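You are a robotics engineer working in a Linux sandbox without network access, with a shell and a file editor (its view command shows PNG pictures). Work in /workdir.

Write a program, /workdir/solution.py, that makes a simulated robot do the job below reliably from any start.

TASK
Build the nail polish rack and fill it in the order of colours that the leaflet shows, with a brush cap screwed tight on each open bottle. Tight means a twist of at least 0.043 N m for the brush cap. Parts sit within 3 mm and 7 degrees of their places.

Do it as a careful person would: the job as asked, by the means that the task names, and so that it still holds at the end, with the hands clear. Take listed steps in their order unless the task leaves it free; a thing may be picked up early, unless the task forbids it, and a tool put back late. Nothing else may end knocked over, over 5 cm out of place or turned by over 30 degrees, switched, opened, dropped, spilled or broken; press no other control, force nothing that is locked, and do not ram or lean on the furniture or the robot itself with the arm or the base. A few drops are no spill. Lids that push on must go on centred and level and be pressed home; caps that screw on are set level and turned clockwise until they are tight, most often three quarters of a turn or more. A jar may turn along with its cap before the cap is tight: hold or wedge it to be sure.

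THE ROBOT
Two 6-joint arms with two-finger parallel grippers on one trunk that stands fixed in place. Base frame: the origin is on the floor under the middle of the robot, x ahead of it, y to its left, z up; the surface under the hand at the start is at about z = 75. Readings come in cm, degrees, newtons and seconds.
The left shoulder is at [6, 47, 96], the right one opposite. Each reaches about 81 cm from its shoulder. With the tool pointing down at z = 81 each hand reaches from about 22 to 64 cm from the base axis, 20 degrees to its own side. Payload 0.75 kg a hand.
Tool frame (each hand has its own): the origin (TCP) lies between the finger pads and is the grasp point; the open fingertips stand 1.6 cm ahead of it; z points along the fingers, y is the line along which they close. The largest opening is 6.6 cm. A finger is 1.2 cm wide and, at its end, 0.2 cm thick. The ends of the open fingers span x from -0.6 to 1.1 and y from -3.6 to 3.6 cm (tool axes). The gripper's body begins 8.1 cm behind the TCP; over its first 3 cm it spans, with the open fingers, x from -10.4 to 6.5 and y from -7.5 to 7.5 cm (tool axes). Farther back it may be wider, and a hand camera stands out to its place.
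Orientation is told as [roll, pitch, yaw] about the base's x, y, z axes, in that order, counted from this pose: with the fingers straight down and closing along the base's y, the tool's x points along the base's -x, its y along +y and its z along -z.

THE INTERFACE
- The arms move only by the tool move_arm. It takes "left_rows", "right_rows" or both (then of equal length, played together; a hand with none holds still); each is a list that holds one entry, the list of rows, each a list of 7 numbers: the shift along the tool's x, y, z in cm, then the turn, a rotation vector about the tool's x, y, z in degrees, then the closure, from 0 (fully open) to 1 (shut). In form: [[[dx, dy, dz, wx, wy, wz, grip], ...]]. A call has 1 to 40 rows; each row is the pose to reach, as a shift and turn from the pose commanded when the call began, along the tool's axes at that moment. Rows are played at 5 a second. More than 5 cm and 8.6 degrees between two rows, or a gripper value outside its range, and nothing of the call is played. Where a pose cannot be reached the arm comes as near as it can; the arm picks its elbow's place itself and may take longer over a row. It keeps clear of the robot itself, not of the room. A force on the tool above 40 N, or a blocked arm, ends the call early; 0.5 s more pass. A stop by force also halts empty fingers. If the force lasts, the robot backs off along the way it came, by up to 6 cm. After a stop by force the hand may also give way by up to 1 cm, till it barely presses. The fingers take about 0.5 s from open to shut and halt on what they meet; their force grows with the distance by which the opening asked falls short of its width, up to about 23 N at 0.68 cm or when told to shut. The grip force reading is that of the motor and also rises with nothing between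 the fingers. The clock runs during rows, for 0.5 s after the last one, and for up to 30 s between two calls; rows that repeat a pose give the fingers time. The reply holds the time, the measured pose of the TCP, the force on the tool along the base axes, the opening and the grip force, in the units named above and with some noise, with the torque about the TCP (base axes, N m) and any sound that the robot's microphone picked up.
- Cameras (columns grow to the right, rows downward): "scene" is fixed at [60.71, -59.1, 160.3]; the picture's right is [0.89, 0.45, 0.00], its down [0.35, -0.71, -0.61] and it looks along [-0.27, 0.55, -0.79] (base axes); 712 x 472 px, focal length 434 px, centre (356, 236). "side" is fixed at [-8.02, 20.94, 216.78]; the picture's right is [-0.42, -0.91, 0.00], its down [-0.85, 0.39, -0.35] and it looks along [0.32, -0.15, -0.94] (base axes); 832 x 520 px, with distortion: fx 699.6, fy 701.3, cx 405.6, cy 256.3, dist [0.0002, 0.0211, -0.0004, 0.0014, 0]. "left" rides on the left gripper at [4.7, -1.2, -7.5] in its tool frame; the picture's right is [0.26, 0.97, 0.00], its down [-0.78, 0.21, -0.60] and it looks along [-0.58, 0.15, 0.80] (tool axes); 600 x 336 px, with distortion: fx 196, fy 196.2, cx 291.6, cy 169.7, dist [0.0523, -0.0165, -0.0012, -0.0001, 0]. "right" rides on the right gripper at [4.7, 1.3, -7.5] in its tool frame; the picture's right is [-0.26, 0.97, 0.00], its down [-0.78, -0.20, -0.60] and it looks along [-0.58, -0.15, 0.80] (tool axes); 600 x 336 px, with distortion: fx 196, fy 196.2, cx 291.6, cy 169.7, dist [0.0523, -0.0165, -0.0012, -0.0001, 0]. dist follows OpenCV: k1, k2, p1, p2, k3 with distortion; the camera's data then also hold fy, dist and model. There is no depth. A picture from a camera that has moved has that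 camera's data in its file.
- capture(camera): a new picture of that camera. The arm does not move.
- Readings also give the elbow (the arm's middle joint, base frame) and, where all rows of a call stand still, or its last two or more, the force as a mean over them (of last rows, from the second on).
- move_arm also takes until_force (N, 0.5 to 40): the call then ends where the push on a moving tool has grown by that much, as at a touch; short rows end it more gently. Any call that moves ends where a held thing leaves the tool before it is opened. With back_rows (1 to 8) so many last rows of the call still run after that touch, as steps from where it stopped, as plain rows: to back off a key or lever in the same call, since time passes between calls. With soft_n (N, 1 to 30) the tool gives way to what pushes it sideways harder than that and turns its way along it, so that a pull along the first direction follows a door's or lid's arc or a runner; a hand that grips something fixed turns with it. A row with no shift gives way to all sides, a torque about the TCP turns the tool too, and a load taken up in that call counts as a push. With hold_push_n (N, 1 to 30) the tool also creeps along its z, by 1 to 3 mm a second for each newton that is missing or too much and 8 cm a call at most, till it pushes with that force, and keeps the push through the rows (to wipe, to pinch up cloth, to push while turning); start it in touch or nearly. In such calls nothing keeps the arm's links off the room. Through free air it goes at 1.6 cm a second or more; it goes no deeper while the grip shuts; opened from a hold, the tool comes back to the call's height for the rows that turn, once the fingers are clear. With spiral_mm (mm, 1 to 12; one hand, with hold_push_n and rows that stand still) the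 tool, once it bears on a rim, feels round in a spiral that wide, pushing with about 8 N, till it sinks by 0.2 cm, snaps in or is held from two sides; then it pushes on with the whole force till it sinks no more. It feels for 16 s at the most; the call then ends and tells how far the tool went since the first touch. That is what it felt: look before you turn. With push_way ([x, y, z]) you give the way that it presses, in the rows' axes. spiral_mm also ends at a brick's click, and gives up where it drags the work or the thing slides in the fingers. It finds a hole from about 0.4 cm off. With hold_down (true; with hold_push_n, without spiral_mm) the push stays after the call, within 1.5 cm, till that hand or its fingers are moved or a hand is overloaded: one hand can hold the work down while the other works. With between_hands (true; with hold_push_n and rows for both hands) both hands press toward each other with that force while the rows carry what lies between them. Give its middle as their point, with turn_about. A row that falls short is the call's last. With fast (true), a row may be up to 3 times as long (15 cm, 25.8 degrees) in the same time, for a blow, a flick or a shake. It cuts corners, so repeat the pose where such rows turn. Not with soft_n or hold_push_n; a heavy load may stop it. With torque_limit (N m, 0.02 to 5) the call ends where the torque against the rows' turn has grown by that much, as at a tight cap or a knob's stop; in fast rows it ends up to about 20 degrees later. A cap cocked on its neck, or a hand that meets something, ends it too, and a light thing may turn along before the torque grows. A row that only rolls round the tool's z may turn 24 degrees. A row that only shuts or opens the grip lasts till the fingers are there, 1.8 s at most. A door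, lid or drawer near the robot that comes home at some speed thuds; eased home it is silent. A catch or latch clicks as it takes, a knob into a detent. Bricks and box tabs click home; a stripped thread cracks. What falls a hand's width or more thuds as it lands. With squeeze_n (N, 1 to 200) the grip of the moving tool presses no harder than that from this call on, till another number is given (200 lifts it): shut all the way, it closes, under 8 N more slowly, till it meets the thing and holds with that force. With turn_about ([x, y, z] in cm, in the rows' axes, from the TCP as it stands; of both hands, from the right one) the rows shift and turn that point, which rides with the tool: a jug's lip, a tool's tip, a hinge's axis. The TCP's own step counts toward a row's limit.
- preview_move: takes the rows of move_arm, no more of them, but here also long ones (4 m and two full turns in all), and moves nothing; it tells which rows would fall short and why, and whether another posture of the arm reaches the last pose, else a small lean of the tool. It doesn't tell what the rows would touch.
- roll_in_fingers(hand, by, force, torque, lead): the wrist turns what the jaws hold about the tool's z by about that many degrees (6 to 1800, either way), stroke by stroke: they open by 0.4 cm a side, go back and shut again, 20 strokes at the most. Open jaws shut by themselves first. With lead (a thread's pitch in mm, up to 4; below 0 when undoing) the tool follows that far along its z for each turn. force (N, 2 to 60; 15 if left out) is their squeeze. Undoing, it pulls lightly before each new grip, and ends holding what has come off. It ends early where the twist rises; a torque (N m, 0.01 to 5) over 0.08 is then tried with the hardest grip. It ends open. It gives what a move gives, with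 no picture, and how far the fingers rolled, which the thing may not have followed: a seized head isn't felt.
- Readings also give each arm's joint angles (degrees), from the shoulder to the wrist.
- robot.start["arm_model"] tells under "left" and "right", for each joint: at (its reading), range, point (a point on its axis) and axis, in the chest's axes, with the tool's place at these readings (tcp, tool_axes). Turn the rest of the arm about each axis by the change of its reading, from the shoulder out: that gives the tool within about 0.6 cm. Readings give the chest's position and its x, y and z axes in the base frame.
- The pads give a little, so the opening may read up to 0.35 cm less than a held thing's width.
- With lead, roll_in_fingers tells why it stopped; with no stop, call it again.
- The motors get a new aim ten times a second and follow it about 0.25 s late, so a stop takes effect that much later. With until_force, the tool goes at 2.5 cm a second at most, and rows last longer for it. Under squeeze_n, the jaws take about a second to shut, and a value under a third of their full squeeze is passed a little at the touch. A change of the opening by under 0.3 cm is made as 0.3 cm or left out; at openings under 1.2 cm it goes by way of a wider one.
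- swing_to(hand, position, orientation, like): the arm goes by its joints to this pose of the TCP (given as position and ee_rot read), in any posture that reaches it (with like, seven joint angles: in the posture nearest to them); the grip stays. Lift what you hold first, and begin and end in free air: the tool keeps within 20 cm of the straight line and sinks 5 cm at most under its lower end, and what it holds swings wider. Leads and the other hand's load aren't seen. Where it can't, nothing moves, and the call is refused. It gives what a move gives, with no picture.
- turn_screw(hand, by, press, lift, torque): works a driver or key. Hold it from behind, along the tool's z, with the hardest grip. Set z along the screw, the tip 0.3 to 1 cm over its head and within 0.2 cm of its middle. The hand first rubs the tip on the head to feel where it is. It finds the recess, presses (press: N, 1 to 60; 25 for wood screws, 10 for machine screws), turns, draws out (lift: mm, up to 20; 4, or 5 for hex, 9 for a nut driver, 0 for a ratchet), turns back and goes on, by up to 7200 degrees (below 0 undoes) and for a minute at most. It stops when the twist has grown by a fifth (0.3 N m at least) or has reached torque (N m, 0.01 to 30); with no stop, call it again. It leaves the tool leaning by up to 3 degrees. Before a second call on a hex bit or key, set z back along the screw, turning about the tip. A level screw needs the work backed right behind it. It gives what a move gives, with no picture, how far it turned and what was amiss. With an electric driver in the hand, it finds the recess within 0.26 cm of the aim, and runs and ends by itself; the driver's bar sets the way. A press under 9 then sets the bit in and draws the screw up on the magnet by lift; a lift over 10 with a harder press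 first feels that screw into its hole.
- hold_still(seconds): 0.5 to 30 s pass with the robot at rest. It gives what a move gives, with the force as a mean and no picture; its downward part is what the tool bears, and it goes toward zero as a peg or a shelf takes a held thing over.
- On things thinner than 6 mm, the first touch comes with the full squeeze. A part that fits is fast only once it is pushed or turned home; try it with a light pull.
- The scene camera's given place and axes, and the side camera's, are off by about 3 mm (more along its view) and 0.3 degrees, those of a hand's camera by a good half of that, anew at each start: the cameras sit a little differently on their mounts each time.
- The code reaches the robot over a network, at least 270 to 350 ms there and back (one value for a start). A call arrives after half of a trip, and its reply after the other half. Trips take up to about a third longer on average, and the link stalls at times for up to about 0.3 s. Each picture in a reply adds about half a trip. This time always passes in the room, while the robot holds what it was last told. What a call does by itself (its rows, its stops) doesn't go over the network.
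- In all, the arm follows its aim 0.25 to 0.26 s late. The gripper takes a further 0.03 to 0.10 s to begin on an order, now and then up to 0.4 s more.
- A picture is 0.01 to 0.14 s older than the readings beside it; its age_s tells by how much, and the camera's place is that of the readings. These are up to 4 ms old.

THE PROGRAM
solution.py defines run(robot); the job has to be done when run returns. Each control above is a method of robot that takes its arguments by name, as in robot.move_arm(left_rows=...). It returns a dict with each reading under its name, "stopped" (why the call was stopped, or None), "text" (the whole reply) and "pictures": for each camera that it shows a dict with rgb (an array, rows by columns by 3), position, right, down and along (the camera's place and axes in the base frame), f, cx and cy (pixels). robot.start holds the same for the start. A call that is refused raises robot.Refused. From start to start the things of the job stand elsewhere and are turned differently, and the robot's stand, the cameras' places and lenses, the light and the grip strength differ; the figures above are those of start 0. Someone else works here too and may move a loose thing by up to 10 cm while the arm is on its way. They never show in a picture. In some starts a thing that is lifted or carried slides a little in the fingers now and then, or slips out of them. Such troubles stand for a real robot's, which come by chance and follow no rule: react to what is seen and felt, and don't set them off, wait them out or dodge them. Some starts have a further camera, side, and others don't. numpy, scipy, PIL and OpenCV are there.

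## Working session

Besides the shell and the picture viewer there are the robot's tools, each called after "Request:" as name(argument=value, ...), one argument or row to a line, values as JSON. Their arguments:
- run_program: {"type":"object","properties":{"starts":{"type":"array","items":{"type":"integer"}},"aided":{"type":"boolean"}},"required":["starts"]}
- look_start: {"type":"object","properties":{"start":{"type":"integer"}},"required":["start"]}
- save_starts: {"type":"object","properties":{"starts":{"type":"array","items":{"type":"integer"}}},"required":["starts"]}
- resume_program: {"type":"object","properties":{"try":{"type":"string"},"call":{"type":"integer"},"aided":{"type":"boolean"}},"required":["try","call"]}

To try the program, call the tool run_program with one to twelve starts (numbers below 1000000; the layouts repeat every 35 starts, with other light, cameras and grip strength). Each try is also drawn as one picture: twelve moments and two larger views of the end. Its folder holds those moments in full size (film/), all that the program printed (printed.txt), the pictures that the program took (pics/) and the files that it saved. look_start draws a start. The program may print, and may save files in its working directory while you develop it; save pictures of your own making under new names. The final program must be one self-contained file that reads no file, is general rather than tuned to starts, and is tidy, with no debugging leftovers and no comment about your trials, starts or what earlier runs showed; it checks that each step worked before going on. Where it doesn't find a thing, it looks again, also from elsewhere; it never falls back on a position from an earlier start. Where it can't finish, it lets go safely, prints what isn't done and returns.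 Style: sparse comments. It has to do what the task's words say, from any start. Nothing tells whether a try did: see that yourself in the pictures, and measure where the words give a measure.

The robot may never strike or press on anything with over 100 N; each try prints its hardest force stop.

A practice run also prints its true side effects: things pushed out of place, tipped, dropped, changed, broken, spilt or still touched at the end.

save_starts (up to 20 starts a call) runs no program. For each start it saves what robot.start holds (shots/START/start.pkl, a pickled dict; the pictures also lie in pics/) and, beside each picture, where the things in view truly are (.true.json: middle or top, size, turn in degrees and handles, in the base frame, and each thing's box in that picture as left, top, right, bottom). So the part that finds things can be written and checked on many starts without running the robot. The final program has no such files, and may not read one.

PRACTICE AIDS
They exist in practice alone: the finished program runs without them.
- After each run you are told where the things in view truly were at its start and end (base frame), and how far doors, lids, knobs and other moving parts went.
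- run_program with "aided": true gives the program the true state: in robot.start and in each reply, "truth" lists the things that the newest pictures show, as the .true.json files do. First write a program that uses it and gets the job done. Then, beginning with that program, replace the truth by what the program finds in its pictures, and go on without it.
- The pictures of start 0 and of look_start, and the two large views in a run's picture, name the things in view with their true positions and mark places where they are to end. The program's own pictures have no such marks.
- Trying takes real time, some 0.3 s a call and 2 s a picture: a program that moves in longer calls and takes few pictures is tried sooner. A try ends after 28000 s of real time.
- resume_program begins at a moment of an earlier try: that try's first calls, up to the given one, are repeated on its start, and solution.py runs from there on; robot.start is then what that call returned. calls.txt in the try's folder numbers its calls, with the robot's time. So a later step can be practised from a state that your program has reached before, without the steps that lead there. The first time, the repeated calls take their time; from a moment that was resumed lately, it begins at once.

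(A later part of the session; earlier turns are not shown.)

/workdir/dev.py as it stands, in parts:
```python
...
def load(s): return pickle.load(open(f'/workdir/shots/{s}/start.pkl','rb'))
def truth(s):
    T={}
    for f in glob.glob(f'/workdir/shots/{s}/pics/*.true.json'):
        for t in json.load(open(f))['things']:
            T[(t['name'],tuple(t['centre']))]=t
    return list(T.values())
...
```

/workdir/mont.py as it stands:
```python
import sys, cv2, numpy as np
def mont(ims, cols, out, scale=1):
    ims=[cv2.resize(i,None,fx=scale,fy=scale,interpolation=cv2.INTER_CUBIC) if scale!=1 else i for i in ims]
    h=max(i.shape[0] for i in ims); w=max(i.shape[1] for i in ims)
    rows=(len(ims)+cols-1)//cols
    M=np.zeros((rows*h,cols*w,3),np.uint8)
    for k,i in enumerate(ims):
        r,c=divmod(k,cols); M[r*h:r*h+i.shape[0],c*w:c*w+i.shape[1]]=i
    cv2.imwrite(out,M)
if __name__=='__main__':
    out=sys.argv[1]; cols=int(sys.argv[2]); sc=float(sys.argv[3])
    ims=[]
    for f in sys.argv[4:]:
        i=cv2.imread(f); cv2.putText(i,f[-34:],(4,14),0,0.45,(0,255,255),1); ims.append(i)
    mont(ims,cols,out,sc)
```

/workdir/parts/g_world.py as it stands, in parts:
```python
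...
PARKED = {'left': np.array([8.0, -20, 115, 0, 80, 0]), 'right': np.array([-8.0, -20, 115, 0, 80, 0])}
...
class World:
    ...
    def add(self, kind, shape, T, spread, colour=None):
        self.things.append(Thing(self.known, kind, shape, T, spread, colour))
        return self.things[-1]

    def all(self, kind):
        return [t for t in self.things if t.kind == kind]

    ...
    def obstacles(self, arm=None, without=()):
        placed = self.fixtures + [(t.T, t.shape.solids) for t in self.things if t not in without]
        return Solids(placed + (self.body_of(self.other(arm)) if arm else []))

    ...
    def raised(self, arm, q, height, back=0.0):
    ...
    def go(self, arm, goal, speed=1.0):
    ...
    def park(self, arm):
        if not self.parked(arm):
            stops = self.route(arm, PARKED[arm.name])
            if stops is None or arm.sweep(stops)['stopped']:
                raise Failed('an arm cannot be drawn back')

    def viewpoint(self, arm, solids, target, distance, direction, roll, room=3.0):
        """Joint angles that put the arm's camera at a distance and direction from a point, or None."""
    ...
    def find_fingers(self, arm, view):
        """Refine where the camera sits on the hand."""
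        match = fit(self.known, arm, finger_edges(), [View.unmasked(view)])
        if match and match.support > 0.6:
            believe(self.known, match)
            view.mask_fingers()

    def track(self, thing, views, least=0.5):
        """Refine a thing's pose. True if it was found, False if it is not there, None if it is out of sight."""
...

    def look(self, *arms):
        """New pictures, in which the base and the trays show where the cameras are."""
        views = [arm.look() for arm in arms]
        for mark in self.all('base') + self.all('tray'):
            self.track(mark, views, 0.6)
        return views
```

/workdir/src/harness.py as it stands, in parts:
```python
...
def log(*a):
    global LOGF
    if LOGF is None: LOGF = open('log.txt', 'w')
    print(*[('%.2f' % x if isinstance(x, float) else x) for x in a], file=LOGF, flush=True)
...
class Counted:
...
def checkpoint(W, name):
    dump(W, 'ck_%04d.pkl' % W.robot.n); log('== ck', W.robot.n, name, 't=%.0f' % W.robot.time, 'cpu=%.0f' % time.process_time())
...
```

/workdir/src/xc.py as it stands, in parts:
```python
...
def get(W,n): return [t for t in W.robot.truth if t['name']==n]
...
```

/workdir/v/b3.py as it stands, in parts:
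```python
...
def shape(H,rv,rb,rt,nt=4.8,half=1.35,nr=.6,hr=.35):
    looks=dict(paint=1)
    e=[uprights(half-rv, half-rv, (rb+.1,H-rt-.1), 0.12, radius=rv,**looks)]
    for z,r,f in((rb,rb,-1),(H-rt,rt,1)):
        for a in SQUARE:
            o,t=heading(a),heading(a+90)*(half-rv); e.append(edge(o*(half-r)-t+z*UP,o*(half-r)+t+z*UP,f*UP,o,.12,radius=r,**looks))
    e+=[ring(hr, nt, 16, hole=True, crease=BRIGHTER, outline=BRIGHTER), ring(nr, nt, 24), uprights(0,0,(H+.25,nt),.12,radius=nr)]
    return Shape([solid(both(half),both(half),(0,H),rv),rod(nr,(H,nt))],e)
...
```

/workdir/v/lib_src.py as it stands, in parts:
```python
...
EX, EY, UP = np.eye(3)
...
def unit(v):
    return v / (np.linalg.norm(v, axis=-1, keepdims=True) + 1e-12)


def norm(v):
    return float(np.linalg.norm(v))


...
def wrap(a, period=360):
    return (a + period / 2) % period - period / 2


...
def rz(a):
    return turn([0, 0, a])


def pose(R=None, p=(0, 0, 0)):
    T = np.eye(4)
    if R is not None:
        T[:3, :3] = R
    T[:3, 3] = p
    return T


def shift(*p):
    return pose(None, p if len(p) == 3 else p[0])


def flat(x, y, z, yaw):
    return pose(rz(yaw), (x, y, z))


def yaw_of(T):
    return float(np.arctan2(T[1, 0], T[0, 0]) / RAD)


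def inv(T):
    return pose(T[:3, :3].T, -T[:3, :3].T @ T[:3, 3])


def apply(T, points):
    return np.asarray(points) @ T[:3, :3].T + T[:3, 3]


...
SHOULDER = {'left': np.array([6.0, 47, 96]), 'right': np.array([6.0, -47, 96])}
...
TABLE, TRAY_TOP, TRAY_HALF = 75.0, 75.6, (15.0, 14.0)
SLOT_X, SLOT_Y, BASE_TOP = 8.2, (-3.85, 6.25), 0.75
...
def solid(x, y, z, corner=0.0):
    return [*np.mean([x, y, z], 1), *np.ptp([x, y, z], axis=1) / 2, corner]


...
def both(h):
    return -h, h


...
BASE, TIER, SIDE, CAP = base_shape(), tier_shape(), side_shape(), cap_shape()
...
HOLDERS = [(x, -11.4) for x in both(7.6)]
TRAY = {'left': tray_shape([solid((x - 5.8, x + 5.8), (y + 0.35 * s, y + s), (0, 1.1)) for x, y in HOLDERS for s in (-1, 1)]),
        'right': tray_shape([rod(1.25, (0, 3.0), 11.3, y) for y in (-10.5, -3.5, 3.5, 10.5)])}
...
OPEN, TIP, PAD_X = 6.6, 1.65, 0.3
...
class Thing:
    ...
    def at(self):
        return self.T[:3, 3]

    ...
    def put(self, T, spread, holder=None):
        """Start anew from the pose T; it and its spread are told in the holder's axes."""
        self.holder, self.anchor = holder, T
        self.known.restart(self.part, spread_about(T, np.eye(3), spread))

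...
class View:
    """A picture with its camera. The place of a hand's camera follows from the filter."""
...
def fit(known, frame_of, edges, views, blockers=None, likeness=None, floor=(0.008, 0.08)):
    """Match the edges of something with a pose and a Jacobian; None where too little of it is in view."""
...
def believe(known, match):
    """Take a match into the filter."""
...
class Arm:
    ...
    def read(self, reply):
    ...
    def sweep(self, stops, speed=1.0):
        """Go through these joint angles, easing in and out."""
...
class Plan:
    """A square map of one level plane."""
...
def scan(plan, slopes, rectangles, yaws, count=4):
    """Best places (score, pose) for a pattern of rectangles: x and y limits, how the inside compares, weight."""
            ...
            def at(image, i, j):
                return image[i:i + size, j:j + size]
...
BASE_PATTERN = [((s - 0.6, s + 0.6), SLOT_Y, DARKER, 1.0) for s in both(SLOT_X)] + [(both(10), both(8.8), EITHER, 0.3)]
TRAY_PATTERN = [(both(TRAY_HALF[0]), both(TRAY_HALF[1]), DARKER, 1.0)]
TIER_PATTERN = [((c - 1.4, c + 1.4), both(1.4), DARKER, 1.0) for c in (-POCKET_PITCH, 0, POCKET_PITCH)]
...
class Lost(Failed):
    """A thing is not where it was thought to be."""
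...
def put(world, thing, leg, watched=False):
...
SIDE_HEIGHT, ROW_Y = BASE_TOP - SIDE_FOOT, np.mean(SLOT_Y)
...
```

```bash
cd /workdir; cat src/harness.py src/xc.py src/xd.py src/x5.py; cat lib.py; cat build.py; cat lg
```

```text
import pickle, os, io, time, traceback
np.set_printoptions(precision=2, suppress=True, linewidth=200)
LOGF = None
def log(*a):
    global LOGF
    if LOGF is None: LOGF = open('log.txt', 'w')
    print(*[('%.2f' % x if isinstance(x, float) else x) for x in a], file=LOGF, flush=True)
def registry():
    r = {k: v for k, v in globals().items() if isinstance(v, (type, Shape)) and getattr(v, '__module__', __name__) == Shape.__module__}
    for k, d in globals().items():
        if isinstance(d, dict) and not k.startswith('_'):
            r.update({f'{k}[{j}]': v for j, v in d.items() if isinstance(v, Shape)})
    return r
class Counted:
    def __init__(s, robot, n=0): s.r = robot; s.n = n; s.start = robot.start; s.Refused = robot.Refused; s.truth = robot.start.get('truth'); s.time = 0; s.last = None
    def __getattr__(s, k):
        f = getattr(s.r, k)
        def call(**a):
            s.n += 1; r = f(**a); s.last = r if 'left_ft_force' in r else s.last; s.time = r.get('time', s.time)
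            if r.get('truth'): s.truth = r['truth']
            if r.get('stopped'): log('   #%d stopped:' % s.n, r['stopped'])
            for l in r['text'].split('\n'):
                if l and not l.startswith(('time','left_','right_','left joints','right joints','chest','truth','stops so','stopped')) and k!='capture': log('   #%d' % s.n, l[:400])
            return r
        return call
def dump(obj, path):
    reg = {id(v): k for k, v in registry().items()}
    class P(pickle.Pickler):
        def persistent_id(s, o):
            if isinstance(o, (Counted,)): return 'robot'
            return reg.get(id(o))
    with open(path, 'wb') as f: P(f).dump(obj)
def undump(path, robot):
    reg = dict(registry(), robot=robot)
    class U(pickle.Unpickler):
        def persistent_load(s, k): return reg[k]
    return U(open(path, 'rb')).load()
def checkpoint(W, name):
    dump(W, 'ck_%04d.pkl' % W.robot.n); log('== ck', W.robot.n, name, 't=%.0f' % W.robot.time, 'cpu=%.0f' % time.process_time())
def resumed(robot):
    if robot.start.get('time', 1) == 0: return None
    d, n = open('/workdir/resume.txt').read().split()
    return undump('/workdir/runs/%s/ck_%04d.pkl' % (d, int(n)), Counted(robot, int(n)))
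def tpose(t): return flat(*t['centre'],t['yaw'])
def get(W,n): return [t for t in W.robot.truth if t['name']==n]
def see(W,arms,things,tag=''):
    V=[a.look() for a in arms]; o=[]
    for t in things:
        m=W.track(t,V)
        if m: o.append('%s b%.1f n%d s%.2f x%.0f%s'%(t.kind,m.blur,m.total,m.support,m.surprise,'' if m.taken else ' NO'))
    log('#%d'%W.robot.n,tag,*o); return V
def setup(robot):
    W=World(Counted(robot)); B=get(W,'polish rack base')[0]
    base=W.base=W.add('base',BASE,flat(*B['centre'][:2],75.75,B['yaw']),(.3,.3,.02,.03,.03,1))
    for t in get(W,'pocket tier'): W.add('tier',TIER,tpose(t),(.2,.2,.2,3,3,1))
    for t in get(W,'stepped side'): W.add('side',SIDE,tpose(t),(.2,.2,.1,1,1,1))
    W.truth0=W.robot.truth
    for t in get(W,'polish bottle'): W.fixtures.append((shift(t['centre']),np.array([rod(1.9,(-3,3.6))])))
    W.fixtures.append((shift(base.at[0]+17,base.at[1],75),np.array([solid((0,20),both(24),(0,28))])))
    vs=[View(robot.start['pictures']['scene'])]
    for h,y in(('left',33),('right',-28)):
        p=Plan((44,base.at[1]+y),28,75.6,.5); W.add('tray',TRAY[h],scan(p,p.slopes(vs,.6),TRAY_PATTERN,range(-6,7,3),1)[0][1],(1,1,.02,.03,.03,2))
    for a in W.arms.values(): a.sweep([W.raised(a,a.q,6),PARKED[a.name]])
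    for h,a in W.arms.items():
        sy=1 if h=='left' else -1; home=lambda p,k:UP+k*unit((SHOULDER[h]-p)*(1,1,0)); tray=base.at+(0,sy*30,0); n=0
        for p,d,k,rolls in((base.at,32,.5,(0,70,140)),((base.at+tray)/2,30,0,(120,-130)),(base.at,24,.8,(-100,-30)),(tray,28,0,(-40,40,130))):
            for r in rolls:
                q=W.viewpoint(a,p,d,home(p,k),r)
                if q is None: continue
                W.go(a,q); v,=see(W,[a],[base]+W.all('tray')+W.all('tier')+W.all('side'),'cal'); n+=1
                if n<4: W.find_fingers(a,v)
        W.park(a)
    for t in W.things: log(t.kind,t.at,yaw_of(t.T))
    checkpoint(W,'calibrated'); return W
def state(a,T=None):
    r=a.robot.last; h=a.name
    return 'miss %s e %s F %s w %.2f g %.0f'%(None if T is None else np.r_[a.miss(T),turn_of(a.T[:3,:3]@T[:3,:3].T)],a.q-a.command,r.get(h+'_mean force',r[h+'_ft_force']),a.width,r[h+'_grasp_force'])
def tilted(tilt,towards,closing):
    """tool rotation: pointing down, leaning so that it points along +towards; y along closing"""
    z=-UP*np.cos(tilt*RAD)+np.asarray(towards,float)*np.sin(tilt*RAD); return frame(z,cross(closing,z))
def tip_at(R,p): return pose(R,p)@shift(-PAD_X,0,-TIP)
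def tru(W,name,near):
    L=get(W,name)
    if not L: return None
    t=min(L,key=lambda t:norm(np.array(t['centre'])-near)); return t['centre'],t['yaw'],t['tilt']
def pick(W,a,t,G,opening,lift=3,squeeze=200,spread=(.15,.05,.15,1.5,3,1.5)):
    W.go(a,shift(0,0,5)@t.T@G); a.open_to(opening); see(W,[a],[t],'pre')
    a.line(shift(0,0,1.5)@t.T@G); see(W,[a],[t],'near'); T=t.T@G
    a.line(T,.5); log('down',state(a,T)); a.trim(T,.12,tries=2); log('trim',state(a,T))
    L=inv(a.T)@t.T; a.open_to(0,squeeze_n=squeeze); log('shut',state(a,T)); L[1,3]=inv(G)[1,3]
    t.put(L,spread,a); a.held=t; T=shift(0,0,lift)@a.T; a.line(T,.5); log('lift',state(a,T)); see(W,[a],[t],'held'); log('in hand',untwist(t.local@G),t.spread_from(a,(0,0,0)))
def observer(W,b,p,ideal,dist=(20,25,30)):
    best=None
    for d in dist:
        for az in range(0,360,20):
            for el in(25,35,50):
                dv=heading(az)*np.cos(el*RAD)+UP*np.sin(el*RAD); c=angle(dv,ideal)+d*2
                if best and c>best[0]: continue
                for r in(0,180,90,-90):
                    q=W.viewpoint(b,p,d,dv,r,3)
                    if q is not None: best=(c,q); break
    W.go(b,best[1])
def pack(v,tag=''): return (tag,v.arm.name,dict(rgb=v.rgb,f=v.focal[0],fy=v.focal[1],cx=v.centre[0]+.5,cy=v.centre[1]+.5,dist=v.lens,position=v.given[:3,3],right=v.given[:3,0],along=v.given[:3,2]),v.T,None)
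def nearest_view(W,b,p,ideal,dist,room=1.5):
    S=W.obstacles(b)
    C=[(angle(dv,ideal)+3*abs(d-dist),d,dv) for d in(dist,dist+3,dist+6) for az in range(0,360,15) for el in range(-10,90,10) for dv in[heading(az)*np.cos(el*RAD)+UP*np.sin(el*RAD)]]
    for c,d,dv in sorted(C,key=lambda x:x[0])[:300]:
        for r in range(0,360,30):
            q=W.viewpoint(b,S,p,d,dv,r,room)
            if q is not None: log('view',c,d,dv,r,q); return q

def study(W,b,t,dirs,name):
    a=W.other(b); L=[]; TS=[]; p=apply(t.T,(0,0,2))
    for d,dv in dirs:
        q=nearest_view(W,b,p,dv,d); st=W.route(b,q)
        if st is None: continue
        b.sweep(st); V=W.look(b,a); L+=[pack(v) for v in V]; TS+=[t.T,t.T]
    pickle.dump((TS,None,None,L),open(name+'.pkl','wb')); W.park(b)
COL='red orange yellow green teal blue purple pink brown'.split()
def carry(W,t,places,watched=False):
    t0=time.process_time(); leg=direct_leg(W,t,places); k=leg.k
    log('LEG',str(t),leg.cost,leg.arm.name,leg.start.grasps.width[k],'tilts',angle(leg.start.tools[k][:3,2],-UP),angle(leg.end.tools[k][:3,2],-UP),leg.start.opening(k),leg.end.opening(k),time.process_time()-t0)
    take(W,t,leg); put(W,t,leg,watched); W.track(t,W.look(leg.arm)); log('END',leg.end.goal.offset(t),gap(t.T,leg.end.goal.T)[1],tru(W,{'tier':'pocket tier','bottle':'polish bottle','cap':'brush cap','side':'stepped side'}[t.kind],t.at))
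    return leg
def run(robot):
    W=resumed(robot); base=W.base; by=lambda c:[t for t in W.things if t.colour==c][0]; cap=W.cap; bot=by('pink')
    a=W.arms['left']; C=cap.T
    def roll(to,step,down=0,**o):
        n=int(abs(to-a.command[5])/step)+1; c0=a.command.copy(); c1=inverse(shift(0,0,-down)@forward(c0)); c1[5]=to
        r=a.send([c0+(c1-c0)*(k+1)/n for k in range(n)][:40],**o)
        if r['stopped']: a.command=a.q.copy()
        return r
    def centre(h):
        T=a.T; T=pose(rz(yaw_of(T@inv(pose(FINGERS_DOWN))))@FINGERS_DOWN,apply(C,(0,0,2.1)))@shift(0,0,.8-TIP-h); a.line(shift(0,0,.5)@T,.4); a.line(T,.2); log('centred',a.miss(T),a.sense)
    def rep(tag):
        r=W.robot.last; tq=r['left_wrist_torque']; e=(a.q-a.command)[5]; a.look(); log(tag,'q6 %.1f'%a.q[5],a.T[:3,3],'tq',tq,'e6 %.2f'%e,state(a),tru(W,'brush cap',cap.at),tru(W,'polish bottle',bot.at+2*UP))
    for st in range(2):
        a.open_to(3); roll(-160,22); centre(-.33-.3*st); a.send([a.command]*6,[1-2.2/OPEN,1],squeeze_n=15); rep('shut')
        if st==0: roll(165,22,.3,torque_limit=.08); rep('stroke')
    checkpoint(W,'stroke 3')
    for lim in(.04,.05,.06,.08,.1,.13,.16,.2,.25,.3,.4):
        if a.q[5]>130: break
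        roll(min(a.command[5]+75,165),2,.05,torque_limit=lim); rep('%.3f'%lim)
    a.open_to(3); rep('open')
import build,pickle,sys,glob,json,os,time
exec(compile(build.source(),'/workdir/v/lib_src.py','exec')); open('/workdir/v/lib_src.py','w').write(build.source())
from mont import mont
from dev import load,truth
np.set_printoptions(precision=2,suppress=True,linewidth=190)
def log(*a): pass
class Stub:
    def __init__(s,start): s.start=start
def dot(im,uv,col,k=1,r=.6):
    for u in uv:
        if np.abs(u).max()<3000: cv2.circle(im,(int(((u[0]+.5)*k-.5)*16),int(((u[1]+.5)*k-.5)*16)),int(r*16),col,-1,cv2.LINE_AA,4)
def big(v,k=1,g=.75):
    im=np.clip(255*(v.rgb[...,::-1]/255.)**g,0,255).astype(np.uint8)
    return cv2.resize(im,None,fx=k,fy=k,interpolation=cv2.INTER_CUBIC) if k!=1 else im
def views(path):
    x,P,st,L=pickle.load(open(path,'rb')); out=[]
    for tag,h,p,T,j in L:
        v=View(p); v.given=T; v.tag=tag; v.h=h; out.append(v)
    return st,out
def ortho(v,T,xr,yr,res,g=.7):
    """picture of the plane z=0 of frame T; x right, y up"""
    X,Y=np.meshgrid(np.arange(xr[0],xr[1],1/res),np.arange(yr[1],yr[0],-1/res)); uv=v.project(apply(T,np.dstack([X,Y,0*X]))).astype(np.float32)
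    return cv2.remap(big(v,1,g),uv,None,cv2.INTER_CUBIC)
def grid(im,xr,yr,res,step=1):
    for x in np.arange(np.ceil(xr[0]),xr[1],step):
        cv2.putText(im,'%d'%x,(int((x-xr[0])*res)-4,im.shape[0]-3),0,.35,(0,255,255),1)
        for y in np.arange(np.ceil(yr[0]),yr[1],step): cv2.circle(im,(int(round((x-xr[0])*res)),int(round((yr[1]-y)*res))),1,(0,0,255),-1)
    for y in np.arange(np.ceil(yr[0]),yr[1],step): cv2.putText(im,'%d'%y,(1,int((yr[1]-y)*res)+4),0,.35,(0,255,255),1)
    return im
import io,traceback
_log=log
exec(open('/workdir/src/harness.py').read()); log=_log
def rundir(r): return sorted(glob.glob('/workdir/runs/%s*'%r))[0]
def ck(r,n):
    return undump('%s/ck_%04d.pkl'%(rundir(r),n),None)
def picture(r,name):
    f='%s/pics/%s'%(rundir(r),name); p=json.load(open(f+'.json')); p=p.get('camera',p) if isinstance(p.get('camera'),dict) else p
    p['rgb']=cv2.imread(f+'.png')[...,::-1]; return p
def pic(W,r,name,width=None):
    p=picture(r,name); h=name.split('_')[1]
    if h not in W.arms: return View(p)
    a=W.arms[h]; a.joints=inverse(shift(-SHOULDER[h])@View(p).given@inv(a.eye))
    if width is not None: a.width=width
    return View(p,a)
def crop(v,at,half,k,marks=(),g=.6):
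    uv=v.project(np.array([at]))[0]; im=big(v,k,g)
    for pts,col in marks: dot(im,pts,col,k,1)
    x,y=(np.clip(uv,0,(v.width,v.height))*k).astype(int); h=half; im=cv2.copyMakeBorder(im,h,h,h,h,0)
    return im[y:y+2*h,x:x+2*h]
def outline(v,shape,T,blockers=None):
    s=Sight(v,shape.edges,inv(v.T)@T,blockers or Solids([(T,shape.solids)]))
    return s.lay(np.zeros(6))[0] if s.count else np.zeros((0,2))
def sheet(ims,cols,path='/workdir/v/a.png'):
    h=max(i.shape[0] for i in ims); w=max(i.shape[1] for i in ims)
    ims=[cv2.copyMakeBorder(i,0,h-i.shape[0],0,w-i.shape[1],0) for i in ims]; ims+=[0*ims[0]]*(-len(ims)%cols)
    cv2.imwrite(path,np.vstack([np.hstack(ims[k:k+cols]) for k in range(0,len(ims),cols)]))
import sys,glob
parts=sorted(glob.glob('/workdir/parts/[a-z]_*.py'))
def source(extra=(),debug=True):
    s=''.join(open(p).read() for p in parts)
    if not debug: s=''.join(l for l in s.splitlines(True) if not l.rstrip().endswith('#dbg'))
    return s+''.join('\n\n'+open('/workdir/'+e).read() for e in extra)
if __name__=='__main__':
    open('/workdir/solution.py','w').write(source(sys.argv[1:],len(sys.argv)>1))
#!/bin/bash
# lg RUN [grep pattern]
f=$(ls -d /workdir/runs/$1*| head -1)/log.txt
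grep -E "${2:-.}" $f | sed -E 's/miss None //; s/ e \[[^]]*\]//; s/np.float64\(([-0-9.]{1,5})[0-9]*\)/\1/g; s/  */ /g; s/\[ /[/g; s/([ [-])0\./\1./g' | cut -c1-${3:-150}
```

View /workdir/start0/pics/000_scene.png

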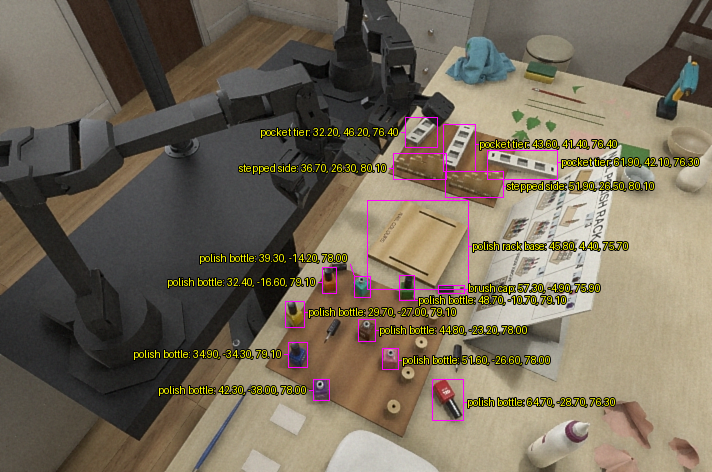

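```bash
cd /workdir; cat src/x1.py src/x2.py src/x3.py src/x4.py; ls runs | tail -20; ls shots/0 shots/0/pics
```

```text
import pickle
np.set_printoptions(precision=2,suppress=True,linewidth=190)
def tpose(t): return flat(*t['centre'],t['yaw'])
def run(robot):
    W=World(robot); tr=robot.start['truth']; get=lambda n:[t for t in tr if t['name']==n]
    log=open('log.txt','w'); VS=[]
    B=get('polish rack base')[0]
    base=W.add('base',BASE,flat(*B['centre'][:2],75.75,B['yaw']),(.3,.3,.02,.03,.03,1))
    for t in get('pocket tier'): W.add('tier',TIER,tpose(t),(.2,.2,.2,3,3,1))
    for t in get('stepped side'): W.add('side',SIDE,tpose(t),(.2,.2,.1,1,1,1))
    for t in get('polish bottle'): W.fixtures.append((shift(t['centre']),np.array([rod(3,(-3,4))])))
    W.fixtures.append((shift(base.at[0]+17,base.at[1],75),np.array([solid((0,20),both(24),(0,28))])))
    def see(arm,q,tag):
        if q is None: return
        try: W.go(arm,q)
        except Failed as e: print(tag,e); return
        v=arm.look(); o=[]
        if len([x for x in VS if x[1].arm is arm])<3: m=W.find_fingers(arm,v); o.append('fing %.2f'%m.support)
        for t in [base]+W.all('tier'):
            m=W.track(t,[v])
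            if m: o.append('%s b%.1f n%d s%.2f x%.0f%s'%(t.kind,m.blur,m.total,m.support,m.surprise,'' if m.taken else ' NO'))
        print(tag,arm.name,arm.q.round(),(arm.q-q).round(1),*o,file=log,flush=True); v.cache={}; VS.append((tag,v,v.T,dict(arm.__dict__,robot=None,known=None,stance=None)['joints']))
    for a in W.arms.values(): a.sweep([W.raised(a,a.q,6),PARKED[a.name]])
    for h,a in W.arms.items():
        sy=1 if h=='left' else -1; home=lambda p,k:UP+k*unit((SHOULDER[h]-p)*(1,1,0))
        tray=base.at+(0,sy*30,0)
        for p,d,k,rolls in((base.at,32,.5,(0,70,140)),((base.at+tray)/2,30,0,(120,40,-50,-130)),(base.at,24,.8,(-100,-30)),(tray,28,0,(-40,40,130)),(tray+(12,0,0),26,0,(180,60,-60))):
            for r in rolls: see(a,W.viewpoint(a,p,d,home(p,k),r),'cal')
        if h=='left':
            for t in W.all('side')[:1]:
                for d in((0,1,.7),(0,-1,.7),(.5,-1,.8),(.5,1,.8),(-.5,1,1),(0,.3,1)):
                    for r in(180,0,90,-90):
                        q=W.viewpoint(a,t.at,17,d,r,2)
                        if q is not None: see(a,q,'side'); break
            t=min(W.all('tier'),key=lambda t:abs(t.at[0]-45))
            for d in((0,0,1),(.6,0,1),(-.6,0,1),(0,.6,1),(0,-.6,1)):
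                for r in(0,90,-90,180):
                    q=W.viewpoint(a,t.at,14,d,r,1.5)
                    if q is not None: see(a,q,'tier'); break
        else:
            for t in get('polish bottle')+get('brush cap'):
                p=np.array(t['centre'])
                for d in((0,0,1),(-.7,-.4,1)):
                    for r in(0,90,-90,180):
                        q=W.viewpoint(a,p,15.5,d,r,1)
                        if q is not None: see(a,q,'bottle'); break
        W.park(a)
    for t in W.things: print(t.kind,t.at,round(yaw_of(t.T),1),file=log)
    for a in W.arms.values(): print(a.known.x[a.part],a.known.x[a.eye_part],file=log); a.robot=None
    W.robot=None
    pickle.dump((W.known.x,W.known.P,{k:v for k,v in robot.start.items()},[(tag,v.arm.name,dict(rgb=v.rgb,f=v.focal[0],fy=v.focal[1],cx=v.centre[0]+.5,cy=v.centre[1]+.5,dist=v.lens,position=v.given[:3,3],right=v.given[:3,0],along=v.given[:3,2]),T,j) for tag,v,T,j in VS]),open('views.pkl','wb'))
def run(robot):
    W=resumed(robot) or setup(robot); a=W.arms['left']; base=W.base
    def grasp(tilt=20,y=-2.5,depth=.75):
        R=ry(0)@frame(np.array([0,np.sin(tilt*RAD),-np.cos(tilt*RAD)]),-EY)
        return pose(R,(-9.265,y,BASE_TOP-depth))@shift(-PAD_X,0,-TIP)
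    G=grasp(15)
    W.go(a,shift(0,0,4)@base.T@G); a.open_to(1.95); see(W,[a],[base]); 
    T=shift(0,0,1.2)@base.T@G; a.line(T); log('line',state(a,T)); see(W,[a],[base]); T=shift(0,0,1.2)@base.T@G
    for k in range(4): a.trim(T,.04,tries=1); log('trim',state(a,T))
    T=base.T@G; a.line(T,.4); log('down',state(a,T)); see(W,[a],[base])
    a.open_to(0); log('shut',state(a,T)); see(W,[a],[base]); checkpoint(W,'pinched')
    B=base.T
    for name,Bn in(('pull',shift(-9,0,0)@B),('turn',shift(-9,0,0)@B@pose(rz(25))),('back',shift(-9,-2,0)@B@pose(rz(0)))):
        G=inv(base.T)@a.T; T=Bn@G; T[2,3]=a.T[2,3]; a.line(T,.6); log(name,state(a,T)); base.put(a.T@inv(G),(1,1,.1,.5,.5,8)); see(W,[a],[base]+W.all('tray'))
        log('   want',Bn[:3,3],yaw_of(Bn),'est',base.at,yaw_of(base.T),'true',[(t['centre'],t['yaw'],t['tilt']) for t in get(W,'polish rack base')])
    a.open_to(1.95); a.line(shift(0,0,4)@a.T); W.park(a)
def run(robot):
    W=resumed(robot); a=W.arms['left']; b=W.arms['right']; base=W.base
    W.go(b,nearest_view(W,b,base.at+(0,0,4),(0.2,-1,.7),27,3)); W.s.doubt((.1,.2,.2,1,1,1)); see(W,[a,b],[base,W.s]); log(untwist(W.s.local))
    s=[t for t in W.all('side') if t is not W.s][0]; goal=shift(SLOT_X,1.2,BASE_TOP-SIDE_FOOT); s.doubt((.1,.1,.1,1,1,1))
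    G=best(W,a,s,base.T@goal,[tip_at(tilted(k,EY,c*EX),(0,0.3,-1.8)) for k in range(-45,50,5) for c in(1,-1)],2)
    pick(W,a,s,G,2.4); insert(W,a,s,goal,1.0,(0,0,-4.4),'stepped side',b)
    for row in(1,0,-1):
        t=min([t for t in W.all('tier') if t.holder is None],key=lambda t:t.at[0]); t.doubt((.1,.1,.1,1,1,1))
        goal=shift(0,1.2+row*ROW_PITCH,BASE_TOP-SIDE_FOOT+SIDE_STEP+row*ROW_RISE+.8)
        if (t.T[:3,0]@base.T[:3,0])<0: goal=goal@pose(rz(180))
        G=best(W,a,t,base.T@goal,[tip_at(tilted(k,EX,c*EY),(0,0,-.3)) for k in range(-45,50,5) for c in(1,-1)],4.8)
        pick(W,a,t,G,5.6); insert(W,a,t,goal,1.4,(0,0,-.8),'pocket tier',b,width=4.7)
    W.park(a); checkpoint(W,'rack')
def run(robot):
    W=resumed(robot); a=W.arms['left']; b=W.arms['right']; base=W.base; t=a.held; L=[]; TS=[]
    a.line(shift(0,-2,9)@a.T)
    for d,dv in((14,(0,-1,.1)),(14,(.4,-1,.3)),(14,(-.5,-1,.3)),(16,(0,-1,.8))):
        W.go(b,nearest_view(W,b,t.at+(0,0,-1),dv,d)); V=see(W,[a,b],[base]); L+=[pack(v) for v in V[::-1]]; TS+=[t.T,t.T]
    pickle.dump((TS,None,None,L),open('views.pkl','wb')); log(tru(W,'stepped side',t.at),t.at)
015_start0
016_start0
017_start0
018_start0
019_start0
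020_start0
021_start0
022_start0
023_start0
024_start0
025_start0
026_start0
027_start0
028_start0
029_start0
030_start0
031_start0
032_start0
033_start0
034_start0
shots/0:
pics
start.pkl

shots/0/pics:
000_left.json
000_left.png
000_left.true.json
000_right.json
000_right.png
000_right.true.json
000_scene.json
000_scene.png
000_scene.true.json
000_side.json
000_side.png
000_side.true.json
```

```bash
cd /workdir; cat dev.py | head -30; cat > v/s1.py <<'E'
from lib import *
rows=[]
for s in range(35):
    st=load(s); tr=truth(s)
    P=st['pictures']; sc=P['scene']
    sides=[t['centre'] for t in tr if t['name']=='stepped side']
    B=[t for t in tr if t['name']=='polish rack base']
    bt=np.array([t['centre'] for t in tr if t['name'] in('polish bottle','brush cap')])
    if len(sides)==2:
        c=np.mean(sides,0)[:2]+(0,-19.5)
        d=bt[:,:2]-c
        print(s,'gap',c.round(0),'base',np.round(np.array(B[0]['centre'][:2])-c,0) if B else None,'n',len(bt),'dx',d[:,0].min().round(0),d[:,0].max().round(0),'dy',d[:,1].min().round(0),d[:,1].max().round(0),'cam',np.round(sc['position']),'side',np.round(P['side']['position']) if 'side' in P else '')
    else: print(s,len(sides),'cam',np.round(sc['position']))
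E
PYTHONPATH=. python3 v/s1.py | sed 's/\. / /g; s/\.\]/]/g; s/\.0//g; s/  */ /g'
```

```text
import pickle, json, glob, numpy as np, cv2
def load(s): return pickle.load(open(f'/workdir/shots/{s}/start.pkl','rb'))
def truth(s):
    T={}
    for f in glob.glob(f'/workdir/shots/{s}/pics/*.true.json'):
        for t in json.load(open(f))['things']:
            T[(t['name'],tuple(t['centre']))]=t
    return list(T.values())
def proj(p,P):
    P=np.asarray(P,float); d=P-np.asarray(p['position'])
    z=d@np.asarray(p['along']); x=d@np.asarray(p['right'])/z; y=d@np.asarray(p['down'])/z
    if 'dist' in p:
        k1,k2,p1,p2,k3=p['dist']; r2=x*x+y*y; g=1+k1*r2+k2*r2*r2+k3*r2**3
        x,y=x*g+2*p1*x*y+p2*(r2+2*x*x), y*g+p1*(r2+2*y*y)+2*p2*x*y
    return np.stack([p['cx']+p['f']*x,p['cy']+p.get('fy',p['f'])*y],-1)
def rect(p,z,x0,x1,y0,y1,res):
    xs=np.arange(x1,x0,-1/res); ys=np.arange(y1,y0,-1/res)
    X,Y=np.meshgrid(xs,ys,indexing='ij')
    uv=proj(p,np.stack([X,Y,np.full_like(X,z)],-1)).astype(np.float32)
    return cv2.remap(np.ascontiguousarray(p['rgb'][...,::-1]),uv[...,0],uv[...,1],cv2.INTER_CUBIC)Traceback (most recent call last):
  File "/workdir/v/s1.py", line 1, in <module>
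    from lib import *
  File "/workdir/lib.py", line 2, in <module>
    exec(compile(build.source(),'/workdir/v/lib_src.py','exec')); open('/workdir/v/lib_src.py','w').write(build.source())
    ~~~~^^^^^^^^^^^^^^^^^^^^^^^^^^^^^^^^^^^^^^^^^^^^^^^^^^^^^^^^
  File "/workdir/v/lib_src.py", line 8, in <module>
    import cv2
ModuleNotFoundError: No module named 'cv2'
```

```bash
cd /workdir; echo $PYTHONPATH; PYTHONPATH=.:$PYTHONPATH python3 v/s1.py | sed 's/\. / /g; s/\.\]/]/g; s/\.0//g; s/  */ /g'; cat > py <<'E'
#!/bin/bash
cd /workdir; PYTHONPATH=/workdir:$PYTHONPATH python3 "$@"
E
chmod +x py
```

```text
0 gap [44 7] base [ 2 -2] n 10 dx -15 20 dy -45 -12 cam [ 61 -59 160] side [ -8 21 217]
1 gap [39 1] base [-2 -1] n 10 dx -14 16 dy -50 -14 cam [ 89 -33 171] side [ 16 75 148]
2 gap [41 -3] base [5 0] n 10 dx -16 18 dy -44 -12 cam [ 85 52 155] side [ 9 28 184]
3 gap [44 2] base [ 2 -3] n 10 dx -11 28 dy -45 -13 cam [106 -18 166] side [ 16 31 185]
4 gap [ 40 -10] base [-2 -1] n 10 dx -16 8 dy -43 -10 cam [-28 61 183] side [ 41 7 186]
5 gap [35 -4] base [0 1] n 10 dx -16 15 dy -49 -13 cam [-28 96 218] side [ -8 -12 220]
6 gap [50 -5] base [-3 3] n 10 dx -17 12 dy -43 -13 cam [ 65 49 169] side [ 17 1 182]
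7 gap [39 1] base [ 1 -2] n 10 dx -13 17 dy -47 -3 cam [ -5 77 193] side [ 57 -4 223]
8 gap [ 35 -10] base [-0 4] n 10 dx -13 14 dy -42 -14 cam [ 84 -77 141] side [ 7 12 189]
9 gap [49 2] base [-3 -1] n 10 dx -9 15 dy -51 -16 cam [104 1 174] side [ -2 -26 216]
10 gap [41 -4] base [-1 -4] n 10 dx -21 12 dy -46 -5 cam [ 64 -77 154] side [ 1 4 188]
11 gap [49 11] base [-0 -1] n 10 dx -18 19 dy -44 -7 cam [ -7 -53 184] side [ -7 15 232]
12 gap [42 1] base [-5 -0] n 10 dx -17 12 dy -41 -13 cam [ 9 87 141] side [-11 30 218]
13 gap [50 5] base [4 1] n 10 dx -13 14 dy -48 -16 cam [110 55 150] side [ 16 3 200]
14 gap [45 1] base [4 2] n 10 dx -13 10 dy -45 -12 cam [ 3 71 195] side [ 87 0 214]
15 gap [44 5] base [-0 3] n 10 dx -15 16 dy -43 -2 cam [ 86 71 140] side [-49 144 234]
16 gap [50 -0] base [0 2] n 10 dx -14 21 dy -45 -10 cam [ 24 -56 169] side [ 71 -1 187]
17 gap [44 5] base [ 2 -1] n 10 dx -16 16 dy -49 -10 cam [ 81 -41 175] side [ 14 -49 175]
18 gap [45 10] base [-2 3] n 10 dx -15 16 dy -41 -12 cam [101 -7 173] side [ 15 19 192]
19 gap [44 5] base [-2 2] n 10 dx -15 15 dy -45 -13 cam [ 52 82 155] side [ -5 40 216]
20 gap [45 -3] base [-2 -3] n 10 dx -18 18 dy -51 -13 cam [ 78 34 174] side [ 4 35 217]
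21 gap [40 5] base [-2 -0] n 10 dx -9 15 dy -42 -12 cam [ 89 2 172] side [-14 29 215]
22 gap [40 0] base [ 5 -1] n 10 dx -14 20 dy -44 -12 cam [107 -24 160] side [ 6 21 186]
23 gap [44 5] base [-2 2] n 10 dx -18 21 dy -48 -13 cam [ 10 -82 171] side [ -6 -39 229]
24 gap [44 6] base [5 2] n 10 dx -14 10 dy -45 -13 cam [ 13 86 147] side [ 45 21 224]
25 gap [45 -4] base [-0 -0] n 10 dx -13 20 dy -45 -15 cam [ 14 -83 138] side [ 16 20 183]
26 gap [ 49 -10] base [-1 0] n 10 dx -10 16 dy -43 -5 cam [-15 52 192] side [ 17 -25 185]
27 gap [46 11] base [1 1] n 10 dx -19 14 dy -44 -17 cam [ 96 89 175] side [ -4 40 212]
28 gap [39 -8] base [5 2] n 10 dx -14 14 dy -48 -13 cam [-51 75 222] side [ 59 -50 218]
29 gap [40 1] base [4 4] n 10 dx -19 19 dy -45 -17 cam [ 81 48 169] side [ 8 -23 189]
30 gap [46 -4] base [-3 1] n 10 dx -16 14 dy -50 -16 cam [-28 76 227] side [ 69 8 184]
31 gap [41 -5] base [4 2] n 10 dx -19 18 dy -43 -12 cam [106 -3 157] side [ 9 -4 188]
32 gap [38 1] base [ 1 -0] n 10 dx -10 20 dy -48 -13 cam [ 72 -69 151] side [ 11 9 190]
33 gap [40 10] base [-1 2] n 10 dx -15 10 dy -51 -9 cam [ 77 -47 167] side [-15 5 215]
34 gap [44 5] base [-2 -0] n 10 dx -20 14 dy -43 -12 cam [ 87 64 151] side [ 4 16 220]
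```

```bash
cd /workdir; cat > v/s2.py <<'E'
from lib import *
for s in range(35):
    tr=truth(s)
    S=[t for t in tr if t['name']=='stepped side']; 
    c=np.mean([t['centre'] for t in S],0)
    print(s,[(round(t['centre'][0]-c[0],1),round(t['centre'][1]-c[1],1),t['centre'][2],round(t['yaw']),round(t['tilt'])) for t in S],[(round(t['centre'][0]-c[0]),round(t['centre'][1]-c[1]),round(t['tilt'])) for t in tr if t['name']=='pocket tier'])
E
./py v/s2.py | sed 's/np.float64//g; s/[()]//g; s/, / /g' | head -14; ./py - <<'E'
from lib import *
st=load(3); print(st.keys()); print(st['pictures'].keys(), st['pictures']['left'].keys())
E
```

```text
0 [-7.6 -0.1 80.1 -89 0 7.6 0.1 80.1 -89 0] [-12 20 0 -1 15 0 18 16 3]
1 [-7.6 0.6 80.1 -94 0 7.5 -0.6 80.1 -94 0] [-8 16 0 1 15 0 15 9 0]
2 [-7.6 -0.2 80.1 -89 0 7.5 0.1 80.1 -89 0] [-10 15 0 -1 15 0 8 15 0]
3 [-7.6 0.1 80.1 -91 0 7.6 -0.1 80.1 -91 0] [-7 16 0 0 15 0 14 16 0]
4 [-7.6 -0.3 80.1 -87 0 7.6 0.4 80.1 -87 0] [-14 18 0 -1 15 0 13 16 0]
5 [-7.6 0.0 80.1 -90 0 7.6 -0.1 80.1 -90 0] [-9 15 0 0 15 0 12 19 0]
6 [-7.5 -0.2 80.1 -88 0 7.5 0.2 80.1 -88 0] [-12 11 0 -1 18 0 17 13 3]
7 [-7.6 0.5 80.1 -93 0 7.6 -0.4 80.1 -93 0] [-11 17 0 0 11 0 15 16 0]
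8 [-7.6 0.2 80.1 -91 0 7.6 -0.2 80.1 -91 0] [-7 24 0 0 15 0 12 15 0]
9 [-7.6 0.1 80.1 -90 0 7.6 -0.1 80.1 -90 0] [-11 13 0 1 20 0 20 11 3]
10 [-7.6 -0.2 80.1 -88 0 7.6 0.2 80.1 -88 0] [-10 15 0 -1 15 0 13 18 0]
11 [-7.6 0.2 80.1 -92 0 7.6 -0.2 80.1 -92 0] [-8 23 0 3 15 0 9 15 0]
12 [-7.6 -0.2 80.1 -89 0 7.6 0.1 80.1 -89 0] [-8 21 0 -1 15 0 13 15 0]
13 [-7.6 0.0 80.1 -90 0 7.6 0.0 80.1 -90 0] [-10 15 0 0 15 0 14 16 0]
dict_keys(['stopped', 'text', 'time', 'left_position', 'left_ee_rot', 'left_ft_force', 'left_wrist_torque', 'left_grip_width', 'left_grasp_force', 'left_joint angles', 'left_elbow', 'right_position', 'right_ee_rot', 'right_ft_force', 'right_wrist_torque', 'right_grip_width', 'right_grasp_force', 'right_joint angles', 'right_elbow', 'chest position', 'chest axes', 'pictures', 'arm_model'])
dict_keys(['scene', 'right', 'left', 'side']) dict_keys(['position', 'right', 'down', 'along', 'f', 'cx', 'cy', 'fy', 'dist', 'model', 'age_s', 'rgb'])
```

```bash
cd /workdir; python3 - <<'E'
import re
p='parts/g_world.py'; s=open(p).read()
s=s.replace('''    def look(self, *arms):
''','''    def settle(self, thing, guesses, spread, views, least=0.5):
        """Try a thing at several poses and keep the one that fits best. True if any does."""
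        tried = []
        for T in guesses:
            thing.put(T, spread)
            match = fit(self.known, thing, thing.shape.edges, views, self.blockers, thing.likeness)
            if match and match.total > 12:
                tried.append((match.merit, T, match))
        _, T, match = max(tried, key=lambda t: t[0], default=(0, thing.T, None))
        thing.put(T, spread)
        log('     settle', str(thing), np.array([t[0] for t in tried]))  #dbg
        if match is None or match.support < least:
            return False
        believe(self.known, match)
        return True

    def fixed_views(self):
        names = [name for name in self.robot.start['pictures'] if name not in self.arms]
        return [View(self.robot.capture(camera=name)['pictures'][name]) for name in names]

    def look(self, *arms):
''')
open(p,'w').write(s)
E
cat > parts/k_survey.py <<'E'


# ---------------------------------------------------------------- the first look round

ON_TABLE = (1, 1, 0.02, 0.03, 0.03, 2)


def find_trays(world, views):
    plan = Plan((44, 0), 62, TRAY_TOP, 0.5)
    slopes = plan.slopes(views, 0.6)
    for name, side in (('left', 1), ('right', -1)):
        wanted = (plan.points[..., 1:2] * side > -2).astype(np.float32)
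        guesses = [T for _, T in scan(plan, slopes * wanted, TRAY_PATTERN, range(-8, 9, 2), 2)]
        if not world.settle(world.add('tray', TRAY[name], guesses[0], ON_TABLE), guesses, ON_TABLE, views, 0.4):
            raise Lost(f'the {name} tray is not in sight')


def find_base(world, base, views, near, reach=26):
    plan = Plan(near, reach, TABLE + 2 * BASE_TOP, 0.25)
    found = scan(plan, plan.slopes(views, 0.3), BASE_PATTERN, range(0, 360, 4), 2)
    reverse = shift(0, 2 * ROW_Y, 0) @ pose(rz(180))
    guesses = [shift(0, 0, -BASE_TOP) @ T @ way for _, T in found for way in (pose(), reverse)]
    return world.settle(base, guesses, (0.6, 0.6, 0.02, 0.03, 0.03, 3), views)


def find_tiers(world, views, near, count):
    plan = Plan(near, 30, TRAY_TOP + 1.6, 0.2)
    spread = (0.3, 0.3, 0.3, 4, 4, 2)
    for score, T in scan(plan, plan.slopes(views, 0.25), TIER_PATTERN, range(0, 180, 3), 9):
        T = shift(0, 0, -0.8) @ T
        tiers = world.all('tier')
        if len(tiers) < count and all(abs(apply(inv(t.T), T[:3, 3])[1]) > 3 or norm(t.at - T[:3, 3]) > 17 for t in tiers):
            log('tier', score, T[:3, 3])  #dbg
            if not world.settle(world.add('tier', TIER, T, spread), [T], spread, views):
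                world.things.pop()


def find_sides(world, views, tray):
    spread = (0.4, 0.15, 0.1, 1, 1, 1)
    for x, y in HOLDERS:
        guesses = [tray.T @ flat(x, y, 4.5, yaw) for yaw in (-90, 90)]
        world.settle(world.add('side', SIDE, guesses[0], spread), guesses, spread, views, 0.35)


def tour(world, arm, stops):
    """Pictures of these points, each from a distance and a lean towards the arm, with the first roll that works."""
    views = []
    for target, distance, lean, rolls in stops:
        solids = world.obstacles(arm)
        direction = UP + lean * unit((SHOULDER[arm.name] - target) * (1, 1, 0))
        for roll, further in itertools.product(rolls, (0, 0.3, 0.7)):
            q = world.viewpoint(arm, solids, target, distance, direction + further * (direction - UP + unit((SHOULDER[arm.name] - target) * (1, 1, 0))), roll)
            if q is not None:
                world.go(arm, q)
                views.append(arm.look())
                if len(views) < 4 and arm.width > OPEN - 0.1:
                    world.find_fingers(arm, views[-1])
                log('view', arm.name, target, q.round())  #dbg
                for mark in world.all('base') + world.all('tray') + world.all('tier') + world.all('side'):
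                    world.track(mark, views[-1:], 0.6)
                break
    return views


def survey(world):
    """Find the rack's parts, and learn from them where the hands truly are."""
    left, right = world.arms.values()
    for arm in (left, right):
        arm.sweep([world.raised(arm, arm.q, 6), PARKED[arm.name]])
    fixed = world.fixed_views()
    find_trays(world, fixed)
    trays = world.all('tray')
    middle = (trays[0].at + trays[1].at) / 2
    base = world.add('base', BASE, pose(), ON_TABLE)
    if not find_base(world, base, fixed, middle):
        raise Lost('the base is not in sight')
    world.fixtures += [(shift(middle), np.array([solid((17, 45), both(25), (0, 29)), solid((-25, 50), both(75), (0, 11))]))]
    views = {}
    for arm, tray in zip((left, right), trays):
        between = (base.at + tray.at) / 2
        stops = [(base.at, 32, 0.5, (0,)), (base.at, 32, 0.5, (70, 50)), (base.at, 30, 0.5, (140, 120, 100)),
                 (between, 28, 0, (-130, -110)), (base.at, 28, 0.6, (-70, -50))]
        out = EY * np.sign(tray.at[1])
        stops += [(tray.at + x * EX + y * out, 25, 0, rolls) for x, y, rolls in
                  ((-10, -8, (0, 30)), (-8, 11, (130, 100)), (8, 12, (-130, -100)), (17, 6, (180, 140, -140)), (12, -9, (40, 0)))]
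        views[arm.name] = tour(world, arm, stops)
        if arm is left:
            find_tiers(world, views['left'][-5:], tray.at, 3)
            find_sides(world, views['left'], tray)
        world.park(arm)
    return fixed, views
E
cat > src/y1.py <<'E'
def run(robot):
    R=Counted(robot); W=World(R); TR={}
    cap=robot.capture
    class Rob:
        start=robot.start; Refused=robot.Refused
        def __getattr__(s,k): return getattr(robot,k)
        def capture(s,**a):
            r=cap(**a)
            for t in r.get('truth',[]): TR[(t['name'],tuple(np.round(t['centre'],0)))]=t
            return r
    R.r=Rob()
    try:
        W.fixed,W.views=survey(W)
    except Exception:
        log(traceback.format_exc()); print('FAIL'); return
    W.truth=list(TR.values())
    for v in W.fixed+W.views['left']+W.views['right']: v.cache={}
    for t in W.things:
        n={'tier':'pocket tier','side':'stepped side','base':'polish rack base'}.get(t.kind)
        if n:
            u=min([x for x in W.truth if x['name']==n],key=lambda x:norm(x['centre']-t.at)); log('RES',t.kind,t.at-u['centre'],wrap(yaw_of(t.T)-u['yaw'],180 if t.kind=='tier' else 360))
    checkpoint(W,'surveyed')
E
python3 build.py src/harness.py src/y1.py; free -m
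```

```text
               total        used        free      shared  buff/cache   available
Mem:            3984         304        3610          13         291        3680
Swap:              0           0           0
```

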